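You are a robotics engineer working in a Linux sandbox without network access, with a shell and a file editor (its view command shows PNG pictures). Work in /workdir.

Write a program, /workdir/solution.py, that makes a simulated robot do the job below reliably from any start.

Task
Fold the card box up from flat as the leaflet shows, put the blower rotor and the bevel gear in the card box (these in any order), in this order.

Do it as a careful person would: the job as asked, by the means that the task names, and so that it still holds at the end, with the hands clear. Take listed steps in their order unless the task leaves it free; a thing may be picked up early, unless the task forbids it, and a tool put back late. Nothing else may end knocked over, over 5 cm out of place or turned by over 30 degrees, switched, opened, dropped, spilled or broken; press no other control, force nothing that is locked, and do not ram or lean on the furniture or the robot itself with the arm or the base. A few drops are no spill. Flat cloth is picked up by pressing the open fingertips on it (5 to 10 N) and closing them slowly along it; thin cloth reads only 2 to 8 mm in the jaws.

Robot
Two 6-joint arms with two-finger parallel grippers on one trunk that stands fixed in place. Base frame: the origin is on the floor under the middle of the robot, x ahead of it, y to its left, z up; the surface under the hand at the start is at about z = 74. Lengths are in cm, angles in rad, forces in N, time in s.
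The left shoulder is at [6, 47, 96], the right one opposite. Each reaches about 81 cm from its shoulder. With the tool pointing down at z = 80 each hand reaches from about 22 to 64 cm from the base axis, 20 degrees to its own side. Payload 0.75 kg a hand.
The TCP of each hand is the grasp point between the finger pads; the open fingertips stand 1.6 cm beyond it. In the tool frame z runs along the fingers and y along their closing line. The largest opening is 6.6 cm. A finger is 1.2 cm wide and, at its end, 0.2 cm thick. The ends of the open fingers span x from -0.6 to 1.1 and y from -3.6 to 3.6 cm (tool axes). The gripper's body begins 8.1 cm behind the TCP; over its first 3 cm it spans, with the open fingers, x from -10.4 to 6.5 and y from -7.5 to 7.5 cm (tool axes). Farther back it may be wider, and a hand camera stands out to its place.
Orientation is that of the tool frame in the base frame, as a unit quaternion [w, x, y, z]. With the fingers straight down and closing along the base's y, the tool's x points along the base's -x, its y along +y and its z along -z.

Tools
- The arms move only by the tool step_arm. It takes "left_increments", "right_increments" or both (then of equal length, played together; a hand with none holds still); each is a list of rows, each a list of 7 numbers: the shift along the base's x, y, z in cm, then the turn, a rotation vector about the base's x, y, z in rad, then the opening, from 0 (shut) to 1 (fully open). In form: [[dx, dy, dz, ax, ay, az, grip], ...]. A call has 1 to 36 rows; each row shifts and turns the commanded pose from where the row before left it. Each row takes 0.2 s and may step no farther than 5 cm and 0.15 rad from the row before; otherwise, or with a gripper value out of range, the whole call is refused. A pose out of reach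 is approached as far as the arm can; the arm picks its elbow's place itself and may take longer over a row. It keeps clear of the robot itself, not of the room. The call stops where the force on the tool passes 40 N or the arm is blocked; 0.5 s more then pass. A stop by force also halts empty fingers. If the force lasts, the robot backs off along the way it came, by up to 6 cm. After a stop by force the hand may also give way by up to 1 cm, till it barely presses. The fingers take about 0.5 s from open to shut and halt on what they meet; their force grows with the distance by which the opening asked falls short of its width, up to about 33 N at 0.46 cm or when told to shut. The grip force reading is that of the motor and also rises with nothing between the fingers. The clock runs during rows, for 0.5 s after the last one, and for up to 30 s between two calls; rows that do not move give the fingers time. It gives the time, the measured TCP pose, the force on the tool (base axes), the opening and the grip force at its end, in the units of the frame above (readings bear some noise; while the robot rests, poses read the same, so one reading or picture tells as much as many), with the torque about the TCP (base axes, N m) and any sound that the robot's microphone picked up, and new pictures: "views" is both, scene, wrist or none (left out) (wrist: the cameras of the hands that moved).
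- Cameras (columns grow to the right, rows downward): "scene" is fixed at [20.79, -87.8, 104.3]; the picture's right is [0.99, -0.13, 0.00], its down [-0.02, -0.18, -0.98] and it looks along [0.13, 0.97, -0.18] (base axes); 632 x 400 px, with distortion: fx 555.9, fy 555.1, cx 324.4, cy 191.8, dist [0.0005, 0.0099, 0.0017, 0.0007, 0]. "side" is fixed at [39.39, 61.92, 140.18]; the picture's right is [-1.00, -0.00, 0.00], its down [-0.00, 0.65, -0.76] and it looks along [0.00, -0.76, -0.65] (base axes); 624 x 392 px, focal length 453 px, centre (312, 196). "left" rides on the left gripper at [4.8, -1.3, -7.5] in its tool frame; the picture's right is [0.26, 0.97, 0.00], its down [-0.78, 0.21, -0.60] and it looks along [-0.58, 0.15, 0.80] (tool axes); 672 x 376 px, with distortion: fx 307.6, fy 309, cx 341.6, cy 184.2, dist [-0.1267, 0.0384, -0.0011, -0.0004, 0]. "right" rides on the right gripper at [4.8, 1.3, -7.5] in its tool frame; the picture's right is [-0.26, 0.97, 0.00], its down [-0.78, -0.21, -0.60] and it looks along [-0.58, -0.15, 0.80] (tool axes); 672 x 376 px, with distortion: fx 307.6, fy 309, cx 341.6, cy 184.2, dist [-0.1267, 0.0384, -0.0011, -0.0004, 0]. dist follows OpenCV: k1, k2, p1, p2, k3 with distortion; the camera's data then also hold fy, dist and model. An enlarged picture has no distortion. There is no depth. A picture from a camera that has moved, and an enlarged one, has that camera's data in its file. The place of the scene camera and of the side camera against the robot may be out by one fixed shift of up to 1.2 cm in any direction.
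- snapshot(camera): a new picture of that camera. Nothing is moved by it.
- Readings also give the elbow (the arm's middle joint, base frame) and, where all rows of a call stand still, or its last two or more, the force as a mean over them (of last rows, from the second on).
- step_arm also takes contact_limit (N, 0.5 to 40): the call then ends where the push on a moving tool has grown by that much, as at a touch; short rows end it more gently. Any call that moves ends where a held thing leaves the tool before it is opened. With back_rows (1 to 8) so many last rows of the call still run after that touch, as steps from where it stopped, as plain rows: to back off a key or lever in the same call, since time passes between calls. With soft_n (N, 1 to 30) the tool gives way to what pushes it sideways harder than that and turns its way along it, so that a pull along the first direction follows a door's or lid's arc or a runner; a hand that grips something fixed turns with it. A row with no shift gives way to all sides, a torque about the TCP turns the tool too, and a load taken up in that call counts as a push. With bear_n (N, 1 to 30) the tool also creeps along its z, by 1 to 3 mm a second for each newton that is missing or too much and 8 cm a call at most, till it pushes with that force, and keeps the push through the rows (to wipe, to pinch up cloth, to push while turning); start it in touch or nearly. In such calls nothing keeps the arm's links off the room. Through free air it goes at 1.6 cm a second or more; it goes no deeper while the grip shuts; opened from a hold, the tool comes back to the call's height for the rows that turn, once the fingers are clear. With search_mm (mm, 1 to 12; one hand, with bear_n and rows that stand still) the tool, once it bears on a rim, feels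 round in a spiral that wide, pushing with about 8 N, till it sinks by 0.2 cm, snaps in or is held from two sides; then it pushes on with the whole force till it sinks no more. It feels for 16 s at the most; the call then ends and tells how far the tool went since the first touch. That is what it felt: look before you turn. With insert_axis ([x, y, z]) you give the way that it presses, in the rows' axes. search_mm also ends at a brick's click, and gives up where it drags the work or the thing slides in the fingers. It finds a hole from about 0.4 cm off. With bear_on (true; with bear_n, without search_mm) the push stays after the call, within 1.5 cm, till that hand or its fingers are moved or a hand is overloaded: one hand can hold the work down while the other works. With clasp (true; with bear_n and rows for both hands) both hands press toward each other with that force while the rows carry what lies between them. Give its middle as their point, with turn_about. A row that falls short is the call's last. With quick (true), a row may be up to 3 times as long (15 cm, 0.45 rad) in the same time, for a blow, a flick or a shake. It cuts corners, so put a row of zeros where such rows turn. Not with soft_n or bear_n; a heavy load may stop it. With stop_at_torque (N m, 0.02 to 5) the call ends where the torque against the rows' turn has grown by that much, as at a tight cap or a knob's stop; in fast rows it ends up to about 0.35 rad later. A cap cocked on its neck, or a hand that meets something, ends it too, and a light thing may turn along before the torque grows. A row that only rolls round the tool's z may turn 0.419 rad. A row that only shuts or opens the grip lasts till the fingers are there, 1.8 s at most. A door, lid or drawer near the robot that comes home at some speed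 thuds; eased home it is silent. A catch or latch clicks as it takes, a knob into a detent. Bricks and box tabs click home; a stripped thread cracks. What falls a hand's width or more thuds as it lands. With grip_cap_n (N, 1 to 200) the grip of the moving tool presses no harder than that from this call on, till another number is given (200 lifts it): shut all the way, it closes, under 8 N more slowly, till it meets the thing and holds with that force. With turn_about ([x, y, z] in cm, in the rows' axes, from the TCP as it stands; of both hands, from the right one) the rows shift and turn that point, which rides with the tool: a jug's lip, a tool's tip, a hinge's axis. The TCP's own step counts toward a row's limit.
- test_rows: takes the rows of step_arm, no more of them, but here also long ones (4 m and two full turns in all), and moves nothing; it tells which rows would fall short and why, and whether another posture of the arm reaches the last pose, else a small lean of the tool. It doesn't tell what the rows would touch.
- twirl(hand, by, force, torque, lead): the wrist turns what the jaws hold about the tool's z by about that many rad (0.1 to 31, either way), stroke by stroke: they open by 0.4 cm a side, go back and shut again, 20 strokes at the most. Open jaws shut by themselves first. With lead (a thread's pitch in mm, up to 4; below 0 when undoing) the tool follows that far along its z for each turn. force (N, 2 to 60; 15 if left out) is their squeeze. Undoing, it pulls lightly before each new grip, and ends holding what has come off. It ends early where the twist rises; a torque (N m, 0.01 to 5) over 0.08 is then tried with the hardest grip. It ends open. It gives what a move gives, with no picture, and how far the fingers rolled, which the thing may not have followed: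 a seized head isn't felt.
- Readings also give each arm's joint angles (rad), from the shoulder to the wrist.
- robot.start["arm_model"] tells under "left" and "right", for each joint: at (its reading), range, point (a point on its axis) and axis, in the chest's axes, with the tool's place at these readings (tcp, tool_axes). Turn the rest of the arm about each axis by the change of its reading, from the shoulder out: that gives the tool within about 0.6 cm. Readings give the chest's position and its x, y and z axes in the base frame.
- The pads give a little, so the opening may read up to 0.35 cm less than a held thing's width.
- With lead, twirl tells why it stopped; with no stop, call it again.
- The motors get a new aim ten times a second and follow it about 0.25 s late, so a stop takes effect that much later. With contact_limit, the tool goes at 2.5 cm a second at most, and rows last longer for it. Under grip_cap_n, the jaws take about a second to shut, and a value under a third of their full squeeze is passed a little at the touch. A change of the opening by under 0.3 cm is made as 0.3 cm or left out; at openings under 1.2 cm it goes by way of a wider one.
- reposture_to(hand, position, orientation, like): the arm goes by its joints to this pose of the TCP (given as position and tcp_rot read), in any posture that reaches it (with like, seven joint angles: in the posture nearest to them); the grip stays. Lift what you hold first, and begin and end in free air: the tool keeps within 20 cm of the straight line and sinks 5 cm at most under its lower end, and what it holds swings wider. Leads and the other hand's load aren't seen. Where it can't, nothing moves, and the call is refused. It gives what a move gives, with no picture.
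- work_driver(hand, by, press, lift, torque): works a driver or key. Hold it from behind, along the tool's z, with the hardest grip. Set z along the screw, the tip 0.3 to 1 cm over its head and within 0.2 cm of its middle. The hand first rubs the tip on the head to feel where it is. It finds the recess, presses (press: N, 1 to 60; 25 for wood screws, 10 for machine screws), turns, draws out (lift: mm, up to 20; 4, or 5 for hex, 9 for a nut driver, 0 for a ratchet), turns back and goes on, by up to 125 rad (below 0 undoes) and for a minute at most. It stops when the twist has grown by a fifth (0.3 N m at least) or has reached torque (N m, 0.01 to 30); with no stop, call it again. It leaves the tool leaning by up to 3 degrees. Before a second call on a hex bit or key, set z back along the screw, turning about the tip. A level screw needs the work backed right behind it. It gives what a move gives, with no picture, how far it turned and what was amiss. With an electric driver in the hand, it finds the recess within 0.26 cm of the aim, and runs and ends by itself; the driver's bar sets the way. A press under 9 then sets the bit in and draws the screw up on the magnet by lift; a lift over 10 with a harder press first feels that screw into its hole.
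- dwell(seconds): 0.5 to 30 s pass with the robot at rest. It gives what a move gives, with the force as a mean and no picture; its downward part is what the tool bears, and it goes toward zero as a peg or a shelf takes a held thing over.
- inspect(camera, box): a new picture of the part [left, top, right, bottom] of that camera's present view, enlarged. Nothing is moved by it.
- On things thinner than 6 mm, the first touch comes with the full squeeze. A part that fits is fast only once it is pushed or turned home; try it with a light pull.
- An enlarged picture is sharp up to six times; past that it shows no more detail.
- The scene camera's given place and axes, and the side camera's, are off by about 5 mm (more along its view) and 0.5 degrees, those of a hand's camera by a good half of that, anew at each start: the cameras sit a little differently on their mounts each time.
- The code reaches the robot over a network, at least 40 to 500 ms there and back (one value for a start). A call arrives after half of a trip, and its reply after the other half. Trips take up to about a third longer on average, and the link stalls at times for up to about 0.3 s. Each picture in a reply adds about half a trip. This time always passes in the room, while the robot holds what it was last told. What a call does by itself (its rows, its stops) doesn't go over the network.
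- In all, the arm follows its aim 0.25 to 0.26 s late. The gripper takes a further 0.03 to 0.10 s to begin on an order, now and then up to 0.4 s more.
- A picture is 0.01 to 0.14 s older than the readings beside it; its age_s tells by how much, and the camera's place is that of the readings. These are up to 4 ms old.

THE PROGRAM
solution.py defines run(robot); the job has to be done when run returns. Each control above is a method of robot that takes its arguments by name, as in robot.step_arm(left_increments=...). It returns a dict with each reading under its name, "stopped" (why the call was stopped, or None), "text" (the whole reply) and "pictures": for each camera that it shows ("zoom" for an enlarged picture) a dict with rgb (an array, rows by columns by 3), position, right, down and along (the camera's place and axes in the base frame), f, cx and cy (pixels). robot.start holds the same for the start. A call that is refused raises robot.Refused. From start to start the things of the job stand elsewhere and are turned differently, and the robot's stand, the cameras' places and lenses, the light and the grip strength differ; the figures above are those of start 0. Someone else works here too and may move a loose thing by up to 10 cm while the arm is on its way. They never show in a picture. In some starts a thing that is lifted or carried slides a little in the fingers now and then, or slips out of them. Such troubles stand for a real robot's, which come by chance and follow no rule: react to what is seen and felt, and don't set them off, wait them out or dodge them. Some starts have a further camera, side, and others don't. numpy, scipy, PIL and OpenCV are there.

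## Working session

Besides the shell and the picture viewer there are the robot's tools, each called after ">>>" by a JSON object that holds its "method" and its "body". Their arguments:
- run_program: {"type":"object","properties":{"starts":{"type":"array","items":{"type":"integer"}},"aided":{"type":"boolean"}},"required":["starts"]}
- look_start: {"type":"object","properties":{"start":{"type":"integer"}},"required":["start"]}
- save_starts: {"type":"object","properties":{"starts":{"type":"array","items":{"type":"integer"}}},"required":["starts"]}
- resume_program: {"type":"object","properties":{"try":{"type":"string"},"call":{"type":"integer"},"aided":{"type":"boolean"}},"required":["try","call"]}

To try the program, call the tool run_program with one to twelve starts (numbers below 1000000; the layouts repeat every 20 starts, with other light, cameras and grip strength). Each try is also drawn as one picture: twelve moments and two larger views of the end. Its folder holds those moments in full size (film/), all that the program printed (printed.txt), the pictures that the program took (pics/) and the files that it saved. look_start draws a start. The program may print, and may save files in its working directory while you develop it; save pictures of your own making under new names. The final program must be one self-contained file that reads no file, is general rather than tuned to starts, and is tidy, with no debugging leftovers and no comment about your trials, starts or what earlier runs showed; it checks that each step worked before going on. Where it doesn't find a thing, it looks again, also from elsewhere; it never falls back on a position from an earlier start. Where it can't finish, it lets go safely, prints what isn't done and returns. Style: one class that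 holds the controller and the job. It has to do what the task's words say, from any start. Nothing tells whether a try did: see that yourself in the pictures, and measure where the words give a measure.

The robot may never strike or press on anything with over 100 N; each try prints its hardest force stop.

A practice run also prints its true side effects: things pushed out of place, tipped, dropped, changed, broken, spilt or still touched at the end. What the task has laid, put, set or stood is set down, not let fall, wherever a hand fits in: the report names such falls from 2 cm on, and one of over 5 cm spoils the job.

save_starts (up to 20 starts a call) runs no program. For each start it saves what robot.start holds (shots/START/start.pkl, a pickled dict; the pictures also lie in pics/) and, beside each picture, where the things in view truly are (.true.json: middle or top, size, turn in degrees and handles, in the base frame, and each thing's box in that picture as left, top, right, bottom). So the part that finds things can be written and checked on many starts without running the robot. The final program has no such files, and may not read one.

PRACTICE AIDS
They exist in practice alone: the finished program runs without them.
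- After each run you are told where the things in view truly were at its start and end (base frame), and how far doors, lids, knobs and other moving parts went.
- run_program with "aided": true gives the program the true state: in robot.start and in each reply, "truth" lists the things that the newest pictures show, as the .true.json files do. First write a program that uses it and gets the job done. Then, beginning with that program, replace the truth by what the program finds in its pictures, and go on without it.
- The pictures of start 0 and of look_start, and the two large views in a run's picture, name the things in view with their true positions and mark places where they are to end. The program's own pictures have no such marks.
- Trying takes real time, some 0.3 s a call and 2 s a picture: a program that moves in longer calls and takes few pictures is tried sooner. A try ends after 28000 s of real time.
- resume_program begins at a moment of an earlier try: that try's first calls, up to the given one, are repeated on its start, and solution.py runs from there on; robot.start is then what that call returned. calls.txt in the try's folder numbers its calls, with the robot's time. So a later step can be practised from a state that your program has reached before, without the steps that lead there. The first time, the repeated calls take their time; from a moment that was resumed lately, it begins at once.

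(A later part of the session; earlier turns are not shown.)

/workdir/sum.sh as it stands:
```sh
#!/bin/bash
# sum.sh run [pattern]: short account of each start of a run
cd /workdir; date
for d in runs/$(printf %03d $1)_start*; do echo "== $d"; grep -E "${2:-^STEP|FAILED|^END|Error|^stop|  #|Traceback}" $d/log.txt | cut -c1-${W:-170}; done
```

>>> {"method": "run_program", "body": {"starts": [0,3,13,17], "aided": true}}

```text
start 0: the program ran to its end; ended at 84 s after 49 calls; force stops 0; side effects: none; picture: runs/068_start0/film.png
truly, at the start (base frame, cm): card box middle [35.4, 0.5, 74.1], turned -54.0 degrees; blower rotor middle [32.0, -25.2, 75.7], turned -102.0 degrees; card box inside top [35.7, 0.7, 74.3], turned -54.0 degrees; bevel gear middle [39.9, -26.9, 75.6], turned -102.0 degrees; order tray middle [35.9, -26.0, 74.6], turned -102.0 degrees; folded teal t-shirt middle [57.2, -40.0, 79.2], turned -90.0 degrees; folded teal t-shirt middle [58.3, -40.1, 77.1], turned -89.0 degrees; folded teal t-shirt middle [57.4, -39.8, 75.0], turned -91.0 degrees; card box right front ear middle [35.5, -16.1, 74.1], turned to 0.0 degrees (shut 90.0, open 0.0); card box right inner wall middle [47.7, -16.4, 74.1], turned to 0.0 degrees (shut 90.0, open 0.0); card box left outer wall middle [27.1, 11.8, 74.1], turned to 0.0 degrees (shut 90.0, open 0.0); card box right wall top middle [45.7, -13.6, 74.1], turned to 0.0 degrees (shut 90.0, open 0.0); card box left front ear middle [19.6, 5.7, 74.1], turned to 0.0 degrees (shut 90.0, open 0.0); card box front wall middle [27.5, -5.3, 74.1], turned to 0.0 degrees (shut 90.0, open 0.0); card box left wall top middle [25.0, 14.6, 74.1], turned to 0.0 degrees (shut 90.0, open 0.0); card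 box right outer wall middle [43.7, -10.8, 74.1], turned to 0.0 degrees (shut 90.0, open 0.0)
truly, at the end (base frame, cm): card box middle [31.7, 17.1, 74.1], turned -77.0 degrees; blower rotor middle [32.0, -25.2, 75.7], turned -102.0 degrees; card box inside top [32.0, 17.2, 74.3], turned -77.0 degrees; bevel gear middle [39.9, -26.9, 75.6], turned -102.0 degrees; card box right outer wall middle [34.9, 3.5, 74.2], turned to 0.0 degrees (shut 90.0, open 0.0); card box left outer wall middle [28.4, 30.8, 74.2], turned to 0.1 degrees (shut 90.0, open 0.0); card box left wall top middle [27.6, 34.1, 74.2], turned to 0.0 degrees (shut 90.0, open 0.0); card box right wall top middle [35.7, 0.1, 74.2], turned to -0.0 degrees (shut 90.0, open 0.0); card box right front ear middle [25.4, 1.8, 74.2], turned to 0.1 degrees (shut 90.0, open 0.0); card box left back ear middle [37.9, 32.5, 74.2], turned to 0.0 degrees (shut 90.0, open 0.0); card box front wall middle [22.1, 14.9, 74.2], turned to 0.2 degrees (shut 90.0, open 0.0); card box left front ear middle [19.1, 28.0, 74.2], turned to 0.0 degrees (shut 90.0, open 0.0); card box right back ear middle [44.2, 6.3, 74.2], turned to 0.0 degrees (shut 90.0, open 0.0); card box back wall middle [41.2, 19.4, 74.2], turned to 0.1 degrees (shut 90.0, open 0.0); card box left inner wall middle [26.8, 37.5, 74.2], turned to 0.0 degrees (shut 90.0, open 0.0); card box right inner wall middle [36.5, -3.2, 74.2], turned to -0.0 degrees (shut 90.0, open 0.0)
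truly, parts that move: card box right front ear turns from 90 (shut) to 0 (open) degrees: 0 at the start, 0 to 0.1 on the way, 0.1 at the end; card box right inner wall turns from 90 (shut) to 0 (open) degrees: 0 at the start, 0 to 0 on the way, -0 at the end; card box left outer wall turns from 90 (shut) to 0 (open) degrees: 0 at the start, 0 to 0.1 on the way, 0.1 at the end; card box right wall top turns from 90 (shut) to 0 (open) degrees: 0 at the start, 0 to 0 on the way, -0 at the end; card box left front ear turns from 90 (shut) to 0 (open) degrees: 0 at the start, 0 to 0 on the way, 0 at the end; card box front wall turns from 90 (shut) to 0 (open) degrees: 0 at the start, 0 to 0.2 on the way, 0.2 at the end; card box left wall top turns from 90 (shut) to 0 (open) degrees: 0 at the start, 0 to 0 on the way, 0 at the end; card box right outer wall turns from 90 (shut) to 0 (open) degrees: 0 at the start, 0 to 0 on the way, 0 at the end

start 3: the program ran to its end; ended at 110 s after 56 calls; force stops 0; side effects: none; picture: runs/068_start3/film.png
truly, at the start (base frame, cm): card box middle [26.0, 19.8, 74.1], turned -66.0 degrees; blower rotor middle [25.2, -20.2, 75.7], turned -3.0 degrees; card box inside top [26.4, 19.9, 74.3], turned -66.0 degrees; bevel gear middle [25.6, -12.2, 75.6], turned -3.0 degrees; card box back wall middle [35.0, 23.8, 74.1], turned to 0.0 degrees (shut 90.0, open 0.0); card box left back ear middle [29.3, 36.0, 74.1], turned to 0.0 degrees (shut 90.0, open 0.0); card box left outer wall middle [20.3, 32.5, 74.1], turned to 0.0 degrees (shut 90.0, open 0.0); card box left wall top middle [18.9, 35.7, 74.1], turned to 0.0 degrees (shut 90.0, open 0.0); order tray middle [25.4, -16.2, 74.6], turned -3.0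 degrees; card box right back ear middle [40.4, 11.4, 74.1], turned to 0.0 degrees (shut 90.0, open 0.0); card box right inner wall middle [34.6, 0.7, 74.1], turned to 0.0 degrees (shut 90.0, open 0.0); card box left inner wall middle [17.4, 38.8, 74.1], turned to 0.0 degrees (shut 90.0, open 0.0); card box right wall top middle [33.2, 3.8, 74.1], turned to 0.0 degrees (shut 90.0, open 0.0); box leaflet middle [63.5, 19.4, 87.3], turned -107.0 degrees; card box right outer wall middle [31.7, 7.0, 74.1], turned to 0.0 degrees (shut 90.0, open 0.0); card box right front ear middle [22.7, 3.5, 74.1], turned to 0.0 degrees (shut 90.0, open 0.0)
truly, at the end (base frame, cm): card box middle [31.6, 19.1, 74.1], turned -84.0 degrees; blower rotor middle [25.2, -20.2, 75.7], turned -3.0 degrees; card box inside top [32.0, 19.2, 74.3], turned -84.0 degrees; bevel gear middle [25.6, -12.2, 75.6], turned -3.0 degrees; card box right outer wall middle [33.2, 5.2, 74.2], turned to 0.1 degrees (shut 90.0, open 0.0); card box left outer wall middle [30.1, 33.0, 74.2], turned to 0.1 degrees (shut 90.0, open 0.0); card box right wall top middle [33.6, 1.8, 74.2], turned to 0.0 degrees (shut 90.0, open 0.0); card box right front ear middle [23.5, 4.7, 74.2], turned to 0.0 degrees (shut 90.0, open 0.0); card box left wall top middle [29.7, 36.5, 74.2], turned to -0.0 degrees (shut 90.0, open 0.0); card box left back ear middle [39.8, 33.6, 74.2], turned to 0.0 degrees (shut 90.0, open 0.0); card box left front ear middle [20.5, 31.5, 74.2], turned to 0.0 degrees (shut 90.0, open 0.0); card box right back ear middle [42.7, 6.8, 74.2], turned to 0.1 degrees (shut 90.0, open 0.0); card box front wall middle [21.9, 18.0, 74.2], turned to 0.0 degrees (shut 90.0, open 0.0); card box right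 inner wall middle [33.9, -1.7, 74.2], turned to 0.0 degrees (shut 90.0, open 0.0); card box back wall middle [41.4, 20.2, 74.2], turned to 0.1 degrees (shut 90.0, open 0.0); card box left inner wall middle [29.3, 39.9, 74.2], turned to -0.0 degrees (shut 90.0, open 0.0)
truly, parts that move: card box back wall turns from 90 (shut) to 0 (open) degrees: 0 at the start, 0 to 0.1 on the way, 0.1 at the end; card box left back ear turns from 90 (shut) to 0 (open) degrees: 0 at the start, 0 to 0 on the way, 0 at the end; card box left outer wall turns from 90 (shut) to 0 (open) degrees: 0 at the start, 0 to 0.2 on the way, 0.1 at the end; card box left wall top turns from 90 (shut) to 0 (open) degrees: 0 at the start, 0 to 0 on the way, -0 at the end; card box right back ear turns from 90 (shut) to 0 (open) degrees: 0 at the start, 0 to 0.1 on the way, 0.1 at the end; card box right inner wall turns from 90 (shut) to 0 (open) degrees: 0 at the start, 0 to 0 on the way, 0 at the end; card box left inner wall turns from 90 (shut) to 0 (open) degrees: 0 at the start, 0 to 0 on the way, -0 at the end; card box right wall top turns from 90 (shut) to 0 (open) degrees: 0 at the start, 0 to 0 on the way, 0 at the end

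start 13: the program ran to its end; ended at 70 s after 40 calls; force stops 0; side effects: none; picture: runs/068_start13/film.png
truly, at the start (base frame, cm): card box middle [35.3, 26.6, 74.1], turned -66.0 degrees; blower rotor middle [22.0, -6.6, 75.7], turned -100.0 degrees; card box inside top [35.6, 26.8, 74.3], turned -66.0 degrees; bevel gear middle [29.9, -7.9, 75.6], turned -100.0 degrees; order tray middle [25.9, -7.2, 74.6], turned -100.0 degrees; card box right front ear middle [31.9, 10.4, 74.1], turned to 0.0 degrees (shut 90.0, open 0.0); card box left back ear middle [38.6, 42.9, 74.1], turned to 0.0 degrees (shut 90.0, open 0.0); card box left outer wall middle [29.5, 39.4, 74.1], turned to 0.0 degrees (shut 90.0, open 0.0); card box left wall top middle [28.1, 42.6, 74.1], turned to 0.0 degrees (shut 90.0, open 0.0); card box right inner wall middle [43.8, 7.6, 74.1], turned to 0.0 degrees (shut 90.0, open 0.0); card box right wall top middle [42.4, 10.7, 74.1], turned to 0.0 degrees (shut 90.0, open 0.0); card box back wall middle [44.2, 30.7, 74.1], turned to 0.0 degrees (shut 90.0, open 0.0); card box left inner wall middle [26.7, 45.7, 74.1], turned to 0.0 degrees (shut 90.0, open 0.0); card box right outer wall middle [41.0, 13.9, 74.1], turned to 0.0 degrees (shut 90.0, open 0.0); card box front wall middle [26.3, 22.6, 74.1], turned to 0.0 degrees (shut 90.0, open 0.0); card box left front ear middle [20.9, 35.0, 74.1], turned to 0.0 degrees (shut 90.0, open 0.0)
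truly, at the end (base frame, cm): card box middle [35.3, 26.6, 74.1], turned -66.0 degrees; blower rotor middle [22.0, -6.6, 75.7], turned -100.0 degrees; card box inside top [35.6, 26.8, 74.3], turned -66.0 degrees; bevel gear middle [29.9, -7.9, 75.6], turned -100.0 degrees; card box left outer wall middle [29.5, 39.4, 74.1], turned to 0.0 degrees (shut 90.0, open 0.0); card box left wall top middle [28.1, 42.6, 74.1], turned to 0.0 degrees (shut 90.0, open 0.0); card box left back ear middle [38.6, 42.9, 74.1], turned to 0.0 degrees (shut 90.0, open 0.0); card box left front ear middle [20.9, 35.0, 74.1], turned to 0.0 degrees (shut 90.0, open 0.0); card box back wall middle [44.2, 30.7, 74.1], turned to 0.0 degrees (shut 90.0, open 0.0); card box front wall middle [26.3, 22.6, 74.1], turned to 0.0 degrees (shut 90.0, open 0.0); card box left inner wall middle [26.7, 45.7, 74.1], turned to 0.0 degrees (shut 90.0, open 0.0); card box right outer wall middle [41.0, 13.9, 74.1], turned to 0.0 degrees (shut 90.0, open 0.0); card box right back ear middle [49.6, 18.3, 74.1], turned to 0.0 degrees (shut 90.0, open 0.0); card box right front ear middle [31.9, 10.4, 74.1], turned to 0.0 degrees (shut 90.0, open 0.0); card box right wall top middle [42.4, 10.7, 74.1], turned to 0.0 degrees (shut 90.0, open 0.0); card box right inner wall middle [43.8, 7.6, 74.1], turned to 0.0 degrees (shut 90.0, open 0.0)
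truly, parts that move: card box right front ear turns from 90 (shut) to 0 (open) degrees: 0 at the start, 0 to 0 on the way, 0 at the end; card box left back ear turns from 90 (shut) to 0 (open) degrees: 0 at the start, 0 to 0 on the way, 0 at the end; card box left outer wall turns from 90 (shut) to 0 (open) degrees: 0 at the start, 0 to 0 on the way, 0 at the end; card box left wall top turns from 90 (shut) to 0 (open) degrees: 0 at the start, 0 to 0 on the way, 0 at the end; card box right inner wall turns from 90 (shut) to 0 (open) degrees: 0 at the start, 0 to 0 on the way, 0 at the end; card box right wall top turns from 90 (shut) to 0 (open) degrees: 0 at the start, 0 to 0 on the way, 0 at the end; card box back wall turns from 90 (shut) to 0 (open) degrees: 0 at the start, 0 to 0 on the way, 0 at the end; card box left inner wall turns from 90 (shut) to 0 (open) degrees: 0 at the start, 0 to 0 on the way, 0 at the end

start 17: the program ran to its end; ended at 50 s after 32 calls; force stops 0; side effects: none; picture: runs/068_start17/film.png
truly, at the start (base frame, cm): card box middle [42.1, -2.4, 74.1], turned -83.0 degrees; blower rotor middle [34.5, -32.3, 75.7], turned 45.0 degrees; card box inside top [42.5, -2.3, 74.3], turned -83.0 degrees; bevel gear middle [28.9, -26.6, 75.6], turned 45.0 degrees; order tray middle [31.7, -29.4, 74.6], turned 45.0 degrees; card box front wall middle [32.3, -3.6, 74.1], turned to 0.0 degrees (shut 90.0, open 0.0); card box left front ear middle [30.7, 9.7, 74.1], turned to 0.0 degrees (shut 90.0, open 0.0); folded teal t-shirt middle [57.2, -45.0, 79.2], turned -90.0 degrees; card box left outer wall middle [40.2, 11.5, 74.1], turned to 0.0 degrees (shut 90.0, open 0.0); card box right inner wall middle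 [44.8, -23.1, 74.1], turned to 0.0 degrees (shut 90.0, open 0.0); card box left wall top middle [39.8, 15.0, 74.1], turned to 0.0 degrees (shut 90.0, open 0.0); folded teal t-shirt middle [58.3, -45.1, 77.1], turned -89.0 degrees; card box right wall top middle [44.4, -19.7, 74.1], turned to 0.0 degrees (shut 90.0, open 0.0); folded teal t-shirt middle [57.4, -44.8, 75.0], turned -91.0 degrees; card box back wall middle [51.8, -1.1, 74.1], turned to 0.0 degrees (shut 90.0, open 0.0); card box left inner wall middle [39.3, 18.4, 74.1], turned to 0.0 degrees (shut 90.0, open 0.0)
truly, at the end (base frame, cm): card box middle [31.9, 16.9, 74.1], turned -85.0 degrees; blower rotor middle [34.5, -32.3, 75.7], turned 45.0 degrees; card box inside top [32.3, 16.9, 74.3], turned -85.0 degrees; bevel gear middle [28.9, -26.6, 75.6], turned 45.0 degrees; card box left outer wall middle [30.7, 30.8, 74.2], turned to 0.1 degrees (shut 90.0, open 0.0); card box right outer wall middle [33.1, 2.9, 74.2], turned to 0.0 degrees (shut 90.0, open 0.0); card box left wall top middle [30.5, 34.3, 74.2], turned to 0.0 degrees (shut 90.0, open 0.0); card box right wall top middle [33.4, -0.6, 74.2], turned to 0.0 degrees (shut 90.0, open 0.0); card box left front ear middle [21.2, 29.5, 74.2], turned to 0.1 degrees (shut 90.0, open 0.0); card box right front ear middle [23.4, 2.6, 74.2], turned to 0.0 degrees (shut 90.0, open 0.0); card box right back ear middle [42.7, 4.2, 74.2], turned to 0.0 degrees (shut 90.0, open 0.0); card box left back ear middle [40.4, 31.1, 74.2], turned to 0.1 degrees (shut 90.0, open 0.0); card box front wall middle [22.1, 16.0, 74.2], turned to 0.1 degrees (shut 90.0, open 0.0); card box left inner wall middle [30.2, 37.7, 74.2], turned to 0.0 degrees (shut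 90.0, open 0.0); card box back wall middle [41.7, 17.7, 74.2], turned to 0.0 degrees (shut 90.0, open 0.0); card box right inner wall middle [33.7, -4.0, 74.2], turned to 0.0 degrees (shut 90.0, open 0.0)
truly, parts that move: card box front wall turns from 90 (shut) to 0 (open) degrees: 0 at the start, 0 to 0.1 on the way, 0.1 at the end; card box left front ear turns from 90 (shut) to 0 (open) degrees: 0 at the start, 0 to 0.1 on the way, 0.1 at the end; card box left outer wall turns from 90 (shut) to 0 (open) degrees: 0 at the start, 0 to 0.1 on the way, 0.1 at the end; card box right inner wall turns from 90 (shut) to 0 (open) degrees: 0 at the start, 0 to 0 on the way, 0 at the end; card box left wall top turns from 90 (shut) to 0 (open) degrees: 0 at the start, 0 to 0 on the way, 0 at the end; card box right wall top turns from 90 (shut) to 0 (open) degrees: 0 at the start, 0 to 0 on the way, 0 at the end; card box back wall turns from 90 (shut) to 0 (open) degrees: 0 at the start, 0 to 0 on the way, 0 at the end; card box left inner wall turns from 90 (shut) to 0 (open) degrees: 0 at the start, 0 to 0 on the way, 0 at the end
```

```bash
cd /workdir && ./sum.sh 68 .
```

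```text
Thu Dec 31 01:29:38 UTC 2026
== runs/068_start0
STEP 1 survey  call 0 t0 |  box[35.4  0.5 36. ] t0
  # ['taken']
  # ['taken']
  # ['taken']
  # ['taken']
 look1 l 15+55/225 15+56/230 19+55/223 box [-0.3 -0.4 -1. ] dz -0.52 w [ 2.5 -1.5  1.5] 
 look2 r 65+34/167 box [-0.6 -0.4 -1. ] dz -0.88 w [-3.8 -4.2 -2.2] 
 part blower rotor 0.92 [ 32.07 -24.3   74.  ] [32.0, -25.2, 75.7]
 part bevel gear 0.86 [ 38.92 -27.01  74.  ] [39.9, -26.9, 75.6]
STEP 2 slide_blank  call 6 t6 |  box[35.4  0.5 36. ] t0
 unreachable left [(0, 7), (3, 7)] [34.81  0.11 34.98]
FAILED RuntimeError('the card lies out of reach') ['slide_blank:833', 'hover:773']  box[35.4  0.5 36. ] t0
 pic 3
STEP 3 survey  call 7 t6 |  box[35.4  0.5 36. ] t0
  # ['taken']
  # ['taken']
  # ['taken']
  # ['taken']
 look4 l 18+55/230 23+54/218 42+53/200 box [ 0.1  0.3 -0.8] dz -0.62 w [ 3.9 -2.1  1.9] 
 look5 r 58+32/152 box [ 0.2  0.1 -0.9] dz -1.11 w [-4.6 -3.9 -1.8] 
 part blower rotor 0.97 [ 31.89 -24.86  74.  ] [32.0, -25.2, 75.7]
 part bevel gear 0.86 [ 39.21 -26.76  74.  ] [39.9, -26.9, 75.6]
STEP 4 slide_blank  call 13 t15 |  box[35.4  0.5 36. ] t0
 hover left (3, 7) (90, 0, 13, 0.0)
  # ['taken']
 look6 l 14+127/100 box [0.3 0.1 0.3] dz -0.07 w [ 1.7 -0.6  1.8] 
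 hover right (0, -7) (-90, 0, -19, -0.0)
  # ['taken']
 look7 r 14+159/93 box [ 0.4  0.3 -2.2] dz -1.14 w [-4.  -3.1 -1.6] 
 slid [32. 17.  0.] t42 l [1.9 8.  0.4] F [-0. -1.  8.] op 0.0/24 |  box[32.5 14.8 22. ] t0
 slid [32. 17.  0.] t42 r [ 1.8 -7.5  0.4] F [ 7.  2. 14.] op 0.0/26 |  box[32.5 14.8 22. ] t0
  # ['taken']
 look8 l 225+135/13 box [ -0.    5.4 -18. ] dz -0.02 w [ 1.  -0.4  1.7] 
FAILED RuntimeError('the box does not look as it should') ['slide_blank:838', 'look:696', 'match:686']  box[32.4 14.8 22. ] t0
 pic 9
STEP 5 survey  call 27 t44 |  box[32.4 14.8 22. ] t0
  # ['right hand out of reach, approached as far as the arm can: row 6 (row 6: the arm is stretched; short by 3.2 cm and 0.0 rad)']
FAILED RuntimeError('a pose was out of reach') ['survey:728', 'clear_hands:714', 'move:623']  box[32.4 14.8 22. ] t0
 pic 10
STEP 6 survey  call 30 t48 |  box[32.4 14.8 22. ] t0
  # ['taken']
  # ['taken']
  # ['taken']
  # ['taken']
 look11 l 18+62/322 18+62/322 18+62/319 box [-0.2 -0.6 -1.1] dz -0.37 w [ 2.3 -1.   1.7] 
 look12 r 60+31/72 box [-0.3 -0.5 -1.2] dz -1.11 w [-4.5 -3.8 -1.6] 
 part blower rotor 0.97 [ 32.12 -24.37  74.  ] [32.0, -25.2, 75.7]
 part bevel gear 0.84 [ 39.84 -26.27  74.  ] [39.9, -26.9, 75.6]
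STEP 7 slide_blank  call 36 t56 |  box[32.4 14.8 22. ] t0
 hover left (0, 7) (90, 0, 13, 0.0)
  # ['taken']
 look13 l 24+143/85 box [ 0.4 -0.1 -0.3] dz -0.27 w [ 1.2 -0.2  1.6] 
 hover right (0, -7) (-90, 0, -25, -9.0)
  # ['taken']
 look14 r 8+150/83 box [ 0.5 -0.1 -2.3] dz -1.22 w [-3.3 -3.3 -1.5] 
 slid [32. 17.  0.] t81 l [-1.3  7.9  0.3] F [ 2. -3.  3.] op 0.0/24 |  box[31.7 17.1 13. ] t0
 slid [32. 17.  0.] t81 r [ 0.8 -7.1  0.3] F [ 7.  3. 13.] op 0.0/26 |  box[31.7 17.1 13. ] t0
  # ['taken']
 look15 l 30+123/85 box [ 0.1 -0.1 -0. ] dz -0.21 w [0.8 0.4 1.4] 
STEP 8 slide_blank  call 49 t84 |  box[31.7 17.1 13. ] t0
stop
== runs/068_start13
STEP 1 survey  call 0 t0 |  box[35.3 26.6 24. ] t0
  # ['taken']
  # ['taken']
  # ['taken']
  # ['taken']
 look1 l 37+59/393 38+59/393 38+59/393 box [-0.1 -0.4 -0.7] dz -0.35 w [-0.9  2.1  0.9] 
 look2 r 51+5/16 box [-0.1 -0.4 -0.7] dz -0.03 w [-1.8  0.6 -0.9] 
 part bevel gear 0.82 [29.67 -8.   74.  ] [29.9, -7.9, 75.6]
 part blower rotor 0.96 [21.77 -6.55 74.  ] [22.0, -6.6, 75.7]
STEP 2 slide_blank  call 6 t5 |  box[35.3 26.6 24. ] t0
 hover left (0, 7) (90, 0, 13, 0.0)
  # ['taken']
 look3 l 10+107/104 box [-0.5 -0.3 -2.2] dz -0.51 w [-1.6  0.9  1. ] 
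 unreachable right [(0, -7), (0, -14), (0, -20)] [34.82 26.33 21.84]
FAILED RuntimeError('the card lies out of reach') ['slide_blank:834', 'hover:773']  box[35.3 26.6 24. ] t0
 pic 4
STEP 3 survey  call 11 t18 |  box[35.3 26.6 24. ] t0
  # ['taken']
  # ['taken']
  # ['taken']
  # ['taken']
 look5 l 20+43/429 21+43/419 22+43/420 box [-0.2 -0.2  0.8] dz -0.49 w [-1.2  1.6  2.3] 
 look6 r 101+27/16 box [-0.2 -0.2  0.8] dz -0.01 w [-1.  -0.1 -0.7] 
 part bevel gear 0.77 [30.46 -7.91 74.  ] [29.9, -7.9, 75.6]
 part blower rotor 0.96 [22.19 -6.75 74.  ] [22.0, -6.6, 75.7]
STEP 4 slide_blank  call 18 t27 |  box[35.3 26.6 24. ] t0
 hover left (0, 7) (90, 0, 13, 0.0)
  # ['taken']
 look7 l 10+105/104 box [-0.3 -0.2 -0.6] dz -0.50 w [-1.6  0.8  2.4] 
 unreachable right [(0, -7), (0, -14), (0, -20)] [35.03 26.41 23.36]
FAILED RuntimeError('the card lies out of reach') ['slide_blank:834', 'hover:773']  box[35.3 26.6 24. ] t0
 pic 8
STEP 5 survey  call 23 t41 |  box[35.3 26.6 24. ] t0
  # ['right hand out of reach, approached as far as the arm can: row 17 (row 17: joint 5 at its end (1 is at the shoulder); short by 0.5 cm and 0.0 rad)']
  # ['taken']
  # ['taken']
  # ['left hand out of reach, approached as far as the arm can: row 9 (row 9: joint 5 at its end (1 is at the shoulder); short by 2.9 cm and 0.035 rad)']
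FAILED RuntimeError('a pose was out of reach') ['survey:729', 'views_from:721', 'move:623']  box[35.3 26.6 24. ] t0
 pic 9
STEP 6 survey  call 29 t50 |  box[35.3 26.6 24. ] t0
  # ['taken']
  # ['taken']
  # ['taken']
  # ['taken']
 look10 l 36+57/396 36+57/395 36+57/396 box [-0.1 -0.4 -0.4] dz -0.43 w [-0.8  2.   1.1] 
 look11 r 58+5/25 box [-0.1 -0.4 -0.4] dz -0.02 w [-1.7  0.2 -1.1] 
 part bevel gear 0.81 [29.67 -7.98 74.  ] [29.9, -7.9, 75.6]
 part blower rotor 0.96 [21.77 -6.54 74.  ] [22.0, -6.6, 75.7]
STEP 7 slide_blank  call 35 t56 |  box[35.3 26.6 24. ] t0
 hover left (0, 7) (90, 0, 13, 0.0)
  # ['taken']
 look12 l 9+105/105 box [-0.4 -0.2 -1.8] dz -0.51 w [-1.7  0.8  1.2] 
 unreachable right [(0, -7), (0, -14), (0, -20)] [34.94 26.37 22.21]
FAILED RuntimeError('the card lies out of reach') ['slide_blank:834', 'hover:773']  box[35.3 26.6 24. ] t0
 pic 13
stop
== runs/068_start17
STEP 1 survey  call 0 t0 |  box[42.1 -2.4  7. ] t0
  # ['taken']
  # ['taken']
  # ['taken']
  # ['taken']
 look1 l 19+62/273 19+62/273 30+61/279 box [0.1 0.6 1.3] dz -0.49 w [-2.8 -1.3 -2.7] 
 look2 r 39+29/285 box [-0.   0.3 -0. ] dz 0.07 w [ 1.4  1.  -5.5] 
 part bevel gear 0.88 [ 29.51 -26.03  74.  ] [28.9, -26.6, 75.6]
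 part blower rotor 0.95 [ 34.3 -32.2  74. ] [34.5, -32.3, 75.7]
STEP 2 slide_blank  call 6 t6 |  box[42.1 -2.4  7. ] t0
 hover left (0, 7) (90, 0, 13, 0.0)
  # ['taken']
 look3 l 12+128/97 box [-0.   0.3  1.1] dz 0.01 w [-1.3 -1.6 -2.8] 
 hover right (0, -7) (-90, 0, -19, -0.0)
  # ['taken']
 look4 r 11+169/97 box [-0.1  0.2  0.7] dz 0.45 w [ 1.8  1.4 -5.5] 
 slid [32. 17.  0.] t33 l [-0.7  7.7  0.4] F [ 1. -1. 12.] op 0.0/19 |  box[34.  15.2  6. ] t0
 slid [32. 17.  0.] t33 r [ 1.  -7.1  0.8] F [ 8.  5. 12.] op 0.0/18 |  box[34.  15.2  6. ] t0
  # ['taken']
 look5 l 15+137/94 box [-0.1  0.2  1. ] dz 0.06 w [-0.9 -2.2 -2.9] 
STEP 3 slide_blank  call 19 t35 |  box[34.  15.2  6. ] t0
 hover left (0, 7) (90, 0, 13, 0.0)
  # ['taken']
 look6 l 9+144/93 box [0.1 0.3 1.2] dz -0.01 w [-0.8 -2.5 -2.9] 
 hover right (0, -7) (-90, 0, -22, -4.5)
  # ['taken']
 look7 r 10+228/94 box [ 0.   0.2 -0.1] dz 0.43 w [ 1.7  2.  -5.4] 
 slid [32. 17.  0.] t48 l [-1.5  7.6  0.4] F [-3. -1.  5.] op 0.0/17 |  box[32.  16.9  5. ] t0
 slid [32. 17.  0.] t48 r [ 0.5 -7.2  0.8] F [8. 8. 9.] op 0.0/18 |  box[32.  16.9  5. ] t0
  # ['taken']
 look8 l 19+157/93 box [0.1 0.2 0.7] dz 0.00 w [-0.6 -2.8 -3. ] 
STEP 4 open_wall 1 call 32 t50 |  box[31.9 16.9  5. ] t0
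stop
== runs/068_start3
STEP 1 survey  call 0 t0 |  box[26.  19.8 24. ] t0
  # ['taken']
  # ['taken']
  # ['taken']
  # ['taken']
 look1 l 18+118/275 19+118/270 24+116/274 box [-0.3 -0.8 -1.7] dz -0.18 w [ 1.5 -0.7 -5.3] 
 look2 r 58+10/67 box [-0.3 -0.8 -1.7] dz -0.22 w [-4.9 -0.3 -3.4] 
 part bevel gear 0.86 [ 25.6  -11.94  74.  ] [25.6, -12.2, 75.6]
 part blower rotor 0.98 [ 24.92 -19.9   74.  ] [25.2, -20.2, 75.7]
STEP 2 slide_blank  call 6 t6 |  box[26.  19.8 24. ] t0
 hover left (3, 7) (90, 0, 13, 0.0)
  # ['taken']
 look3 l 10+249/68 box [ 0.  -0.3 -0.2] dz -0.12 w [ 1.7  0.3 -5.4] 
 hover right (0, -7) (-90, 0, -28, -13.5)
  # ['taken']
 look4 r 10+225/58 box [ 0.4 -0.1 -0.3] dz -0.84 w [-1.9 -0.3 -1.3] 
  # ["left hand out of reach, approached as far as the arm can: row 1 (row 1: the arm would meet the robot's body; short by 0.9 cm and 0.0 rad)"]
 slid [32.   19.36  0.  ] t38 l [3.3 7.4 2.8] F [ 2. -1. -1.] op 0.0/16 |  box[28.3 19.3 28. ] t0
 slid [32.   19.36  0.  ] t38 r [ 2.7 -7.2  0.5] F [-5. -9.  4.] op 0.0/14 |  box[28.3 19.3 28. ] t0
  # ['taken']
 look5 l 394+106/11 box [  2.1   5.  -31.9] dz -0.19 w [ 0.9 -0.5 -5.3] 
FAILED RuntimeError('the box does not look as it should') ['slide_blank:838', 'look:696', 'match:686']  box[28.3 19.4 28. ] t0
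 pic 6
STEP 3 survey  call 22 t41 |  box[28.3 19.4 28. ] t0
  # ['taken']
  # ['taken']
  # ['taken']
  # ['taken']
 look7 l 28+84/221 28+84/228 44+82/229 box [-0.  -0.3 -2.7] dz -0.25 w [ 2.5 -1.2 -5. ] 
 look8 r 35+9/39 box [-0.  -0.3 -2.6] dz -0.76 w [-4.1  2.1 -4.7] 
 part bevel gear 0.86 [ 24.12 -11.92  74.  ] [25.6, -12.2, 75.6]
 part blower rotor 0.97 [ 23.56 -19.86  74.  ] [25.2, -20.2, 75.7]
STEP 4 slide_blank  call 30 t54 |  box[28.3 19.4 28. ] t0
 hover left (3, 7) (90, 0, 13, 0.0)
  # ['taken']
 look9 l 9+206/77 box [ 0.2 -0.1 -0.5] dz -0.24 w [ 2.2 -0.2 -5.2] 
 hover right (0, -7) (-90, 0, -31, -18.0)
  # ['taken']
 look10 r 9+224/59 box [ 0.3 -0.1 -1.1] dz -0.90 w [-2.   0.8 -2.1] 
 slid [32.   19.38  0.  ] t86 l [2.9 7.  0.3] F [-6.  4. 22.] op 0.0/17 |  box[33.2 18.8 15. ] t0
 slid [32.   19.38  0.  ] t86 r [ 2.3 -7.8  0.4] F [-4. -9. 15.] op 0.0/16 |  box[33.2 18.8 15. ] t0
  # ['taken']
 look11 l 10+91/109 box [ 0.1 -0.1 -1. ] dz -0.29 w [ 2.1  0.1 -5.5] 
STEP 5 slide_blank  call 43 t88 |  box[33.2 18.8 15. ] t0
 hover left (0, 7) (90, 0, 13, 0.0)
  # ['taken']
 look12 l 10+119/100 box [ 0.2 -0.1 -0.6] dz -0.31 w [ 2.  -0.  -5.5] 
 hover right (0, -7) (-90, 0, -28, -13.5)
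  # ['taken']
 look13 r 9+162/86 box [ 0.2 -0.1 -0.7] dz -0.85 w [-1.8 -0.5 -1.6] 
 slid [32.   19.38  0.  ] t106 l [-1.1  7.3  0.3] F [-2. -1.  6.] op 0.0/16 |  box[31.6 19.2  7. ] t0
 slid [32.   19.38  0.  ] t106 r [-0.  -8.   0.3] F [7. 9. 6.] op 0.0/16 |  box[31.6 19.2  7. ] t0
  # ['taken']
 look14 l 10+144/90 box [ 0.2 -0.1  0. ] dz -0.30 w [ 1.9  0.1 -5.6] 
STEP 6 slide_blank  call 56 t109 |  box[31.6 19.1  6. ] t0
stop
```

```bash
cd /workdir; ls; wc -l p1.py p2.py p3.py old/*.py; cat mk.sh; cat sum.sh; cat last.sh
```

```text
__pycache__
cal.py
cal2.py
cal3.py
cat.py
ctl.py
dbg.py
draw.py
fing.py
job.py
kin.py
last.sh
lay.py
lib.py
mk.sh
mont.py
off.py
old
p1.py
p2.py
p3.py
pics
rect.py
runs
shots
solution.py
start0
sum.sh
t1.py
t10.py
t2.py
t3.py
t4.py
t5.py
t6.py
t7.py
t8.py
t9.py
v
vis.py
   152 p1.py
   253 p2.py
   826 p3.py
   214 old/ctl.py
   140 old/ctl_old.py
    66 old/dbg.py
    19 old/e1.py
    23 old/e10.py
    16 old/e11.py
    19 old/e12.py
    26 old/e13.py
    36 old/e14.py
    33 old/e15.py
    14 old/e16.py
    22 old/e17.py
    18 old/e18.py
    26 old/e19.py
    30 old/e2.py
    29 old/e20.py
    12 old/e21.py
    16 old/e22.py
    19 old/e23.py
    17 old/e24.py
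    15 old/e25.py
     5 old/e26.py
    16 old/e27.py
    15 old/e28.py
     6 old/e29.py
    27 old/e3.py
     5 old/e30.py
     8 old/e31.py
     8 old/e32.py
     8 old/e33.py
    22 old/e34.py
    12 old/e35.py
    30 old/e4.py
    24 old/e5.py
    12 old/e6.py
    10 old/e7.py
    24 old/e8.py
    23 old/e9.py
   383 old/job.py
   200 old/job_old1.py
   155 old/job_old2.py
   349 old/job_old3.py
   332 old/vis.py
  3715 total
#!/bin/bash
# [R=run:start:step] [OPT="dict(...)"] mk.sh [extra files]
cd /workdir; cat p1.py p2.py p3.py dbg.py $@ > solution.py
[ -n "$OPT" ] && echo "OPT=$OPT" >> solution.py
if [ -n "$R" ]; then python3 - >> solution.py <<P
import base64,zlib,glob,sys,pickle
n,st,name="$R".split(':'); f=f'runs/{int(n):03d}_start{st}/state_{name}.pkl'; b=open(f,'rb').read()
print("\nSTATE=%r"%base64.b64encode(zlib.compress(b))); print(f.split('/')[1],'call',pickle.loads(b)[1],file=sys.stderr)
P
fi
python3 -m py_compile solution.py; python3 -m pyflakes solution.py 2>/dev/null; date
#!/bin/bash
# sum.sh run [pattern]: short account of each start of a run
cd /workdir; date
for d in runs/$(printf %03d $1)_start*; do echo "== $d"; grep -E "${2:-^STEP|FAILED|^END|Error|^stop|  #|Traceback}" $d/log.txt | cut -c1-${W:-170}; done
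#!/bin/bash
# last.sh [cols] [scale] [picture numbers...]
cd /workdir; date; d=${D:-$(ls -d runs/* | tail -1)}; echo $d; cat $d/log.txt | cut -c1-220 | tail -${N:-90}
python3 - $d $@ <<'P'
import sys,glob,cv2,numpy as np
from draw import sheet
d=sys.argv[1]; n=int(sys.argv[2]) if len(sys.argv)>2 else 2; sc=float(sys.argv[3]) if len(sys.argv)>3 else 1
fs=sorted(glob.glob(d+'/fit*.jpg'))
if len(sys.argv)>4: fs=[f for f in fs if int(f[-7:-4]) in map(int,sys.argv[4:])]
ims=[cv2.putText(cv2.imread(f),f[-7:-4],(3,20),0,.7,(255,255,0),2) for f in fs[-12:]]
sheet(ims or [np.zeros((9,9,3),np.uint8)],n,scale=sc)
P
```

```bash
cd /workdir; cat p1.py
```

```text
"""Fold a card box up from its flat blank, then put the blower rotor and the bevel gear in it.

The hands' cameras are matched against a model of the blank, which gives the box's pose, the angle of every
crease and the hands' own errors. The next step is always chosen from what was last seen.
Lengths are in cm, forces in N and angles in degrees.
"""
import collections
import copy
import itertools
import math
import re
from types import SimpleNamespace

import cv2
import numpy as np
from scipy.ndimage import map_coordinates
from scipy.spatial.transform import Rotation

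TABLE = 74.0
HALF_CARD = 0.15
TIP = np.array([0.37, 0.0, 1.6])
OPEN = 6.6
HANDS = ("left", "right")
EX, EY, EZ = np.eye(3)


def sin(degrees):
    return math.sin(math.radians(degrees))


def cos(degrees):
    return math.cos(math.radians(degrees))


def turn(axis, degrees):
    return Rotation.from_rotvec(np.multiply(axis, math.radians(degrees))).as_matrix()


def rotvec(matrix):
    return Rotation.from_matrix(matrix).as_rotvec()


def from_rotvec(vector):
    return Rotation.from_rotvec(vector).as_matrix()


def from_quaternion(q):
    return Rotation.from_quat([q[1], q[2], q[3], q[0]]).as_matrix()


def unit(v):
    v = np.asarray(v, float)
    return v / np.maximum(np.linalg.norm(v, axis=-1, keepdims=True), 1e-9)


# ---- The blank. Its frame: x across, y along, z up from the table. ----

def wall(side):
    return 1 + (side > 0)


def ear(side, end):
    return 3 + 2 * (side > 0) + (end > 0)


def outer(end):
    return 7 + 3 * (end > 0)


def build_panels():
    """Each panel: parent, hinge point, hinge axis, convex outline, which edges are cut."""
    panels = [None] * 13

    def add(index, parent, pivot, axis, outline, cut, sx=1, sy=1):
        points = np.array([(x * sx, y * sy, HALF_CARD) for x, y in outline])
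        panels[index] = (parent, np.array([*pivot, HALF_CARD]), np.array(axis, float), points, cut)

    add(0, -1, (0, 0), EZ, [(-6.65, -10.8), (6.65, -10.8), (6.65, 10.8), (-6.65, 10.8)], ())
    for s in (-1, 1):
        add(wall(s), 0, (6.65 * s, 0), -s * EY, [(6.65, -10.5), (12.9, -10.5), (12.9, 10.5), (6.65, 10.5)], (1,), s)
        for e in (-1, 1):
            outline = [(6.95, 10.5), (12.72, 10.5), (12.45, 14.2), (11.15, 16.63), (7.3, 16.63), (6.95, 16.3)]
            add(ear(s, e), wall(s), (0, 10.5 * e), e * EX, outline, (1, 2, 3, 4, 5), s, e)
        strips = ((10.8, 17.1, 6.73, 6.73), (17.1, 17.8, 6.33, 6.3), (17.8, 23.77, 6.3, 6.02))
        for k, (near, far, w0, w1) in enumerate(strips):
            add(outer(s) + k, outer(s) + k - 1 if k else 0, (0, near * s), s * EX,
                [(-w0, near), (w0, near), (w1, far), (-w1, far)], (1, 2, 3) if k == 2 else (1, 3), 1, s)
    return panels


PANELS = build_panels()
SLOTS = [np.array([3.47 * s, 10.155 * e]) for s in (-1, 1) for e in (-1, 1)]
SLOT_HALF = np.array([1.39, 0.225])


def build_outline():
    """Bounding planes of every panel, and points spread along all their edges."""
    planes, rim = [], []
    for index, (_, _, _, points, cut) in enumerate(PANELS):
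        rows = [(*EZ, 2 * HALF_CARD, 1), (*-EZ, 0, 1)]
        for k, (a, b) in enumerate(zip(points, np.roll(points, -1, 0))):
            along = unit(b - a)
            out = np.cross(along, EZ)
            out *= np.sign(out @ (a - points.mean(0)))
            rows.append((*out, out @ a + (0 if k in cut else 0.1), 2 if k in cut else 1))
            count = int(np.linalg.norm(b - a) / 0.55)
            for t in (np.arange(count) + 0.5) / max(count, 1):
                p = a + (b - a) * t
                if not (abs(p[1]) > 23.7 and 1.9 < abs(p[0]) < 5):
                    rim += [(index, *(p + face * HALF_CARD * EZ), *along) for face in (-1, 1)]
        planes.append(np.array(rows))
    for slot in SLOTS:
        for s in (-1, 1):
            rim += [(0, slot[0] + x, slot[1] + s * SLOT_HALF[1], 2 * HALF_CARD, *EX) for x in (-0.9, -0.3, 0.3, 0.9)]
            rim.append((0, slot[0] + s * SLOT_HALF[0], slot[1], 2 * HALF_CARD, *EY))
    rim = np.array(rim)
    return planes, rim[:, 0].astype(int), rim[:, 1:4], rim[:, 4:]


PLANES, RIM_PANEL, RIM_POINT, RIM_ALONG = build_outline()
CARRIES = np.eye(13, dtype=bool)
for _child in range(1, 13):
    CARRIES[:, _child] |= CARRIES[:, PANELS[_child][0]]


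def place_panels(box, angles):
    """Rotation and shift of each panel for a box pose (x, y, heading) and hinge angles, in degrees."""
    rotations, shifts = [turn(EZ, box[2])], [np.array([box[0], box[1], TABLE])]
    for (parent, pivot, axis, _, _), angle in zip(PANELS[1:], angles[1:]):
        r = turn(axis, angle)
        shifts.append(shifts[parent] + rotations[parent] @ (pivot - r @ pivot))
        rotations.append(rotations[parent] @ r)
    return np.array(rotations), np.array(shifts)


def cast(placed, eye, rays):
    """What each ray meets first (0 nothing, 1 a card face, 2 a cut edge), how far along it, and on which panel."""
    label, depth, panel = np.zeros(len(rays), int), np.full(len(rays), np.inf), np.full(len(rays), -1)
    for index, (r, t, planes) in enumerate(zip(*placed, PLANES)):
        start, way = (eye - t) @ r, rays @ r
        slope = way @ planes[:, :3].T
        reach = (planes[:, 3] - planes[:, :3] @ start) / np.where(abs(slope) < 1e-9, 1e-9, slope)
        entries = np.where(slope < 0, reach, -np.inf)
        enter, leave = entries.max(1), np.where(slope >= 0, reach, np.inf).min(1)
        hit = (enter < leave) & (enter > 0) & (enter < depth)
        if index == 0:
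            spot = (start + way * np.where(hit, enter, 0)[:, None])[:, :2]
            hit &= ~(abs(abs(spot) - SLOTS[-1]) < SLOT_HALF).all(1)
        label[hit], depth[hit], panel[hit] = planes[entries.argmax(1), 4][hit], enter[hit], index
    return label, depth, panel
```

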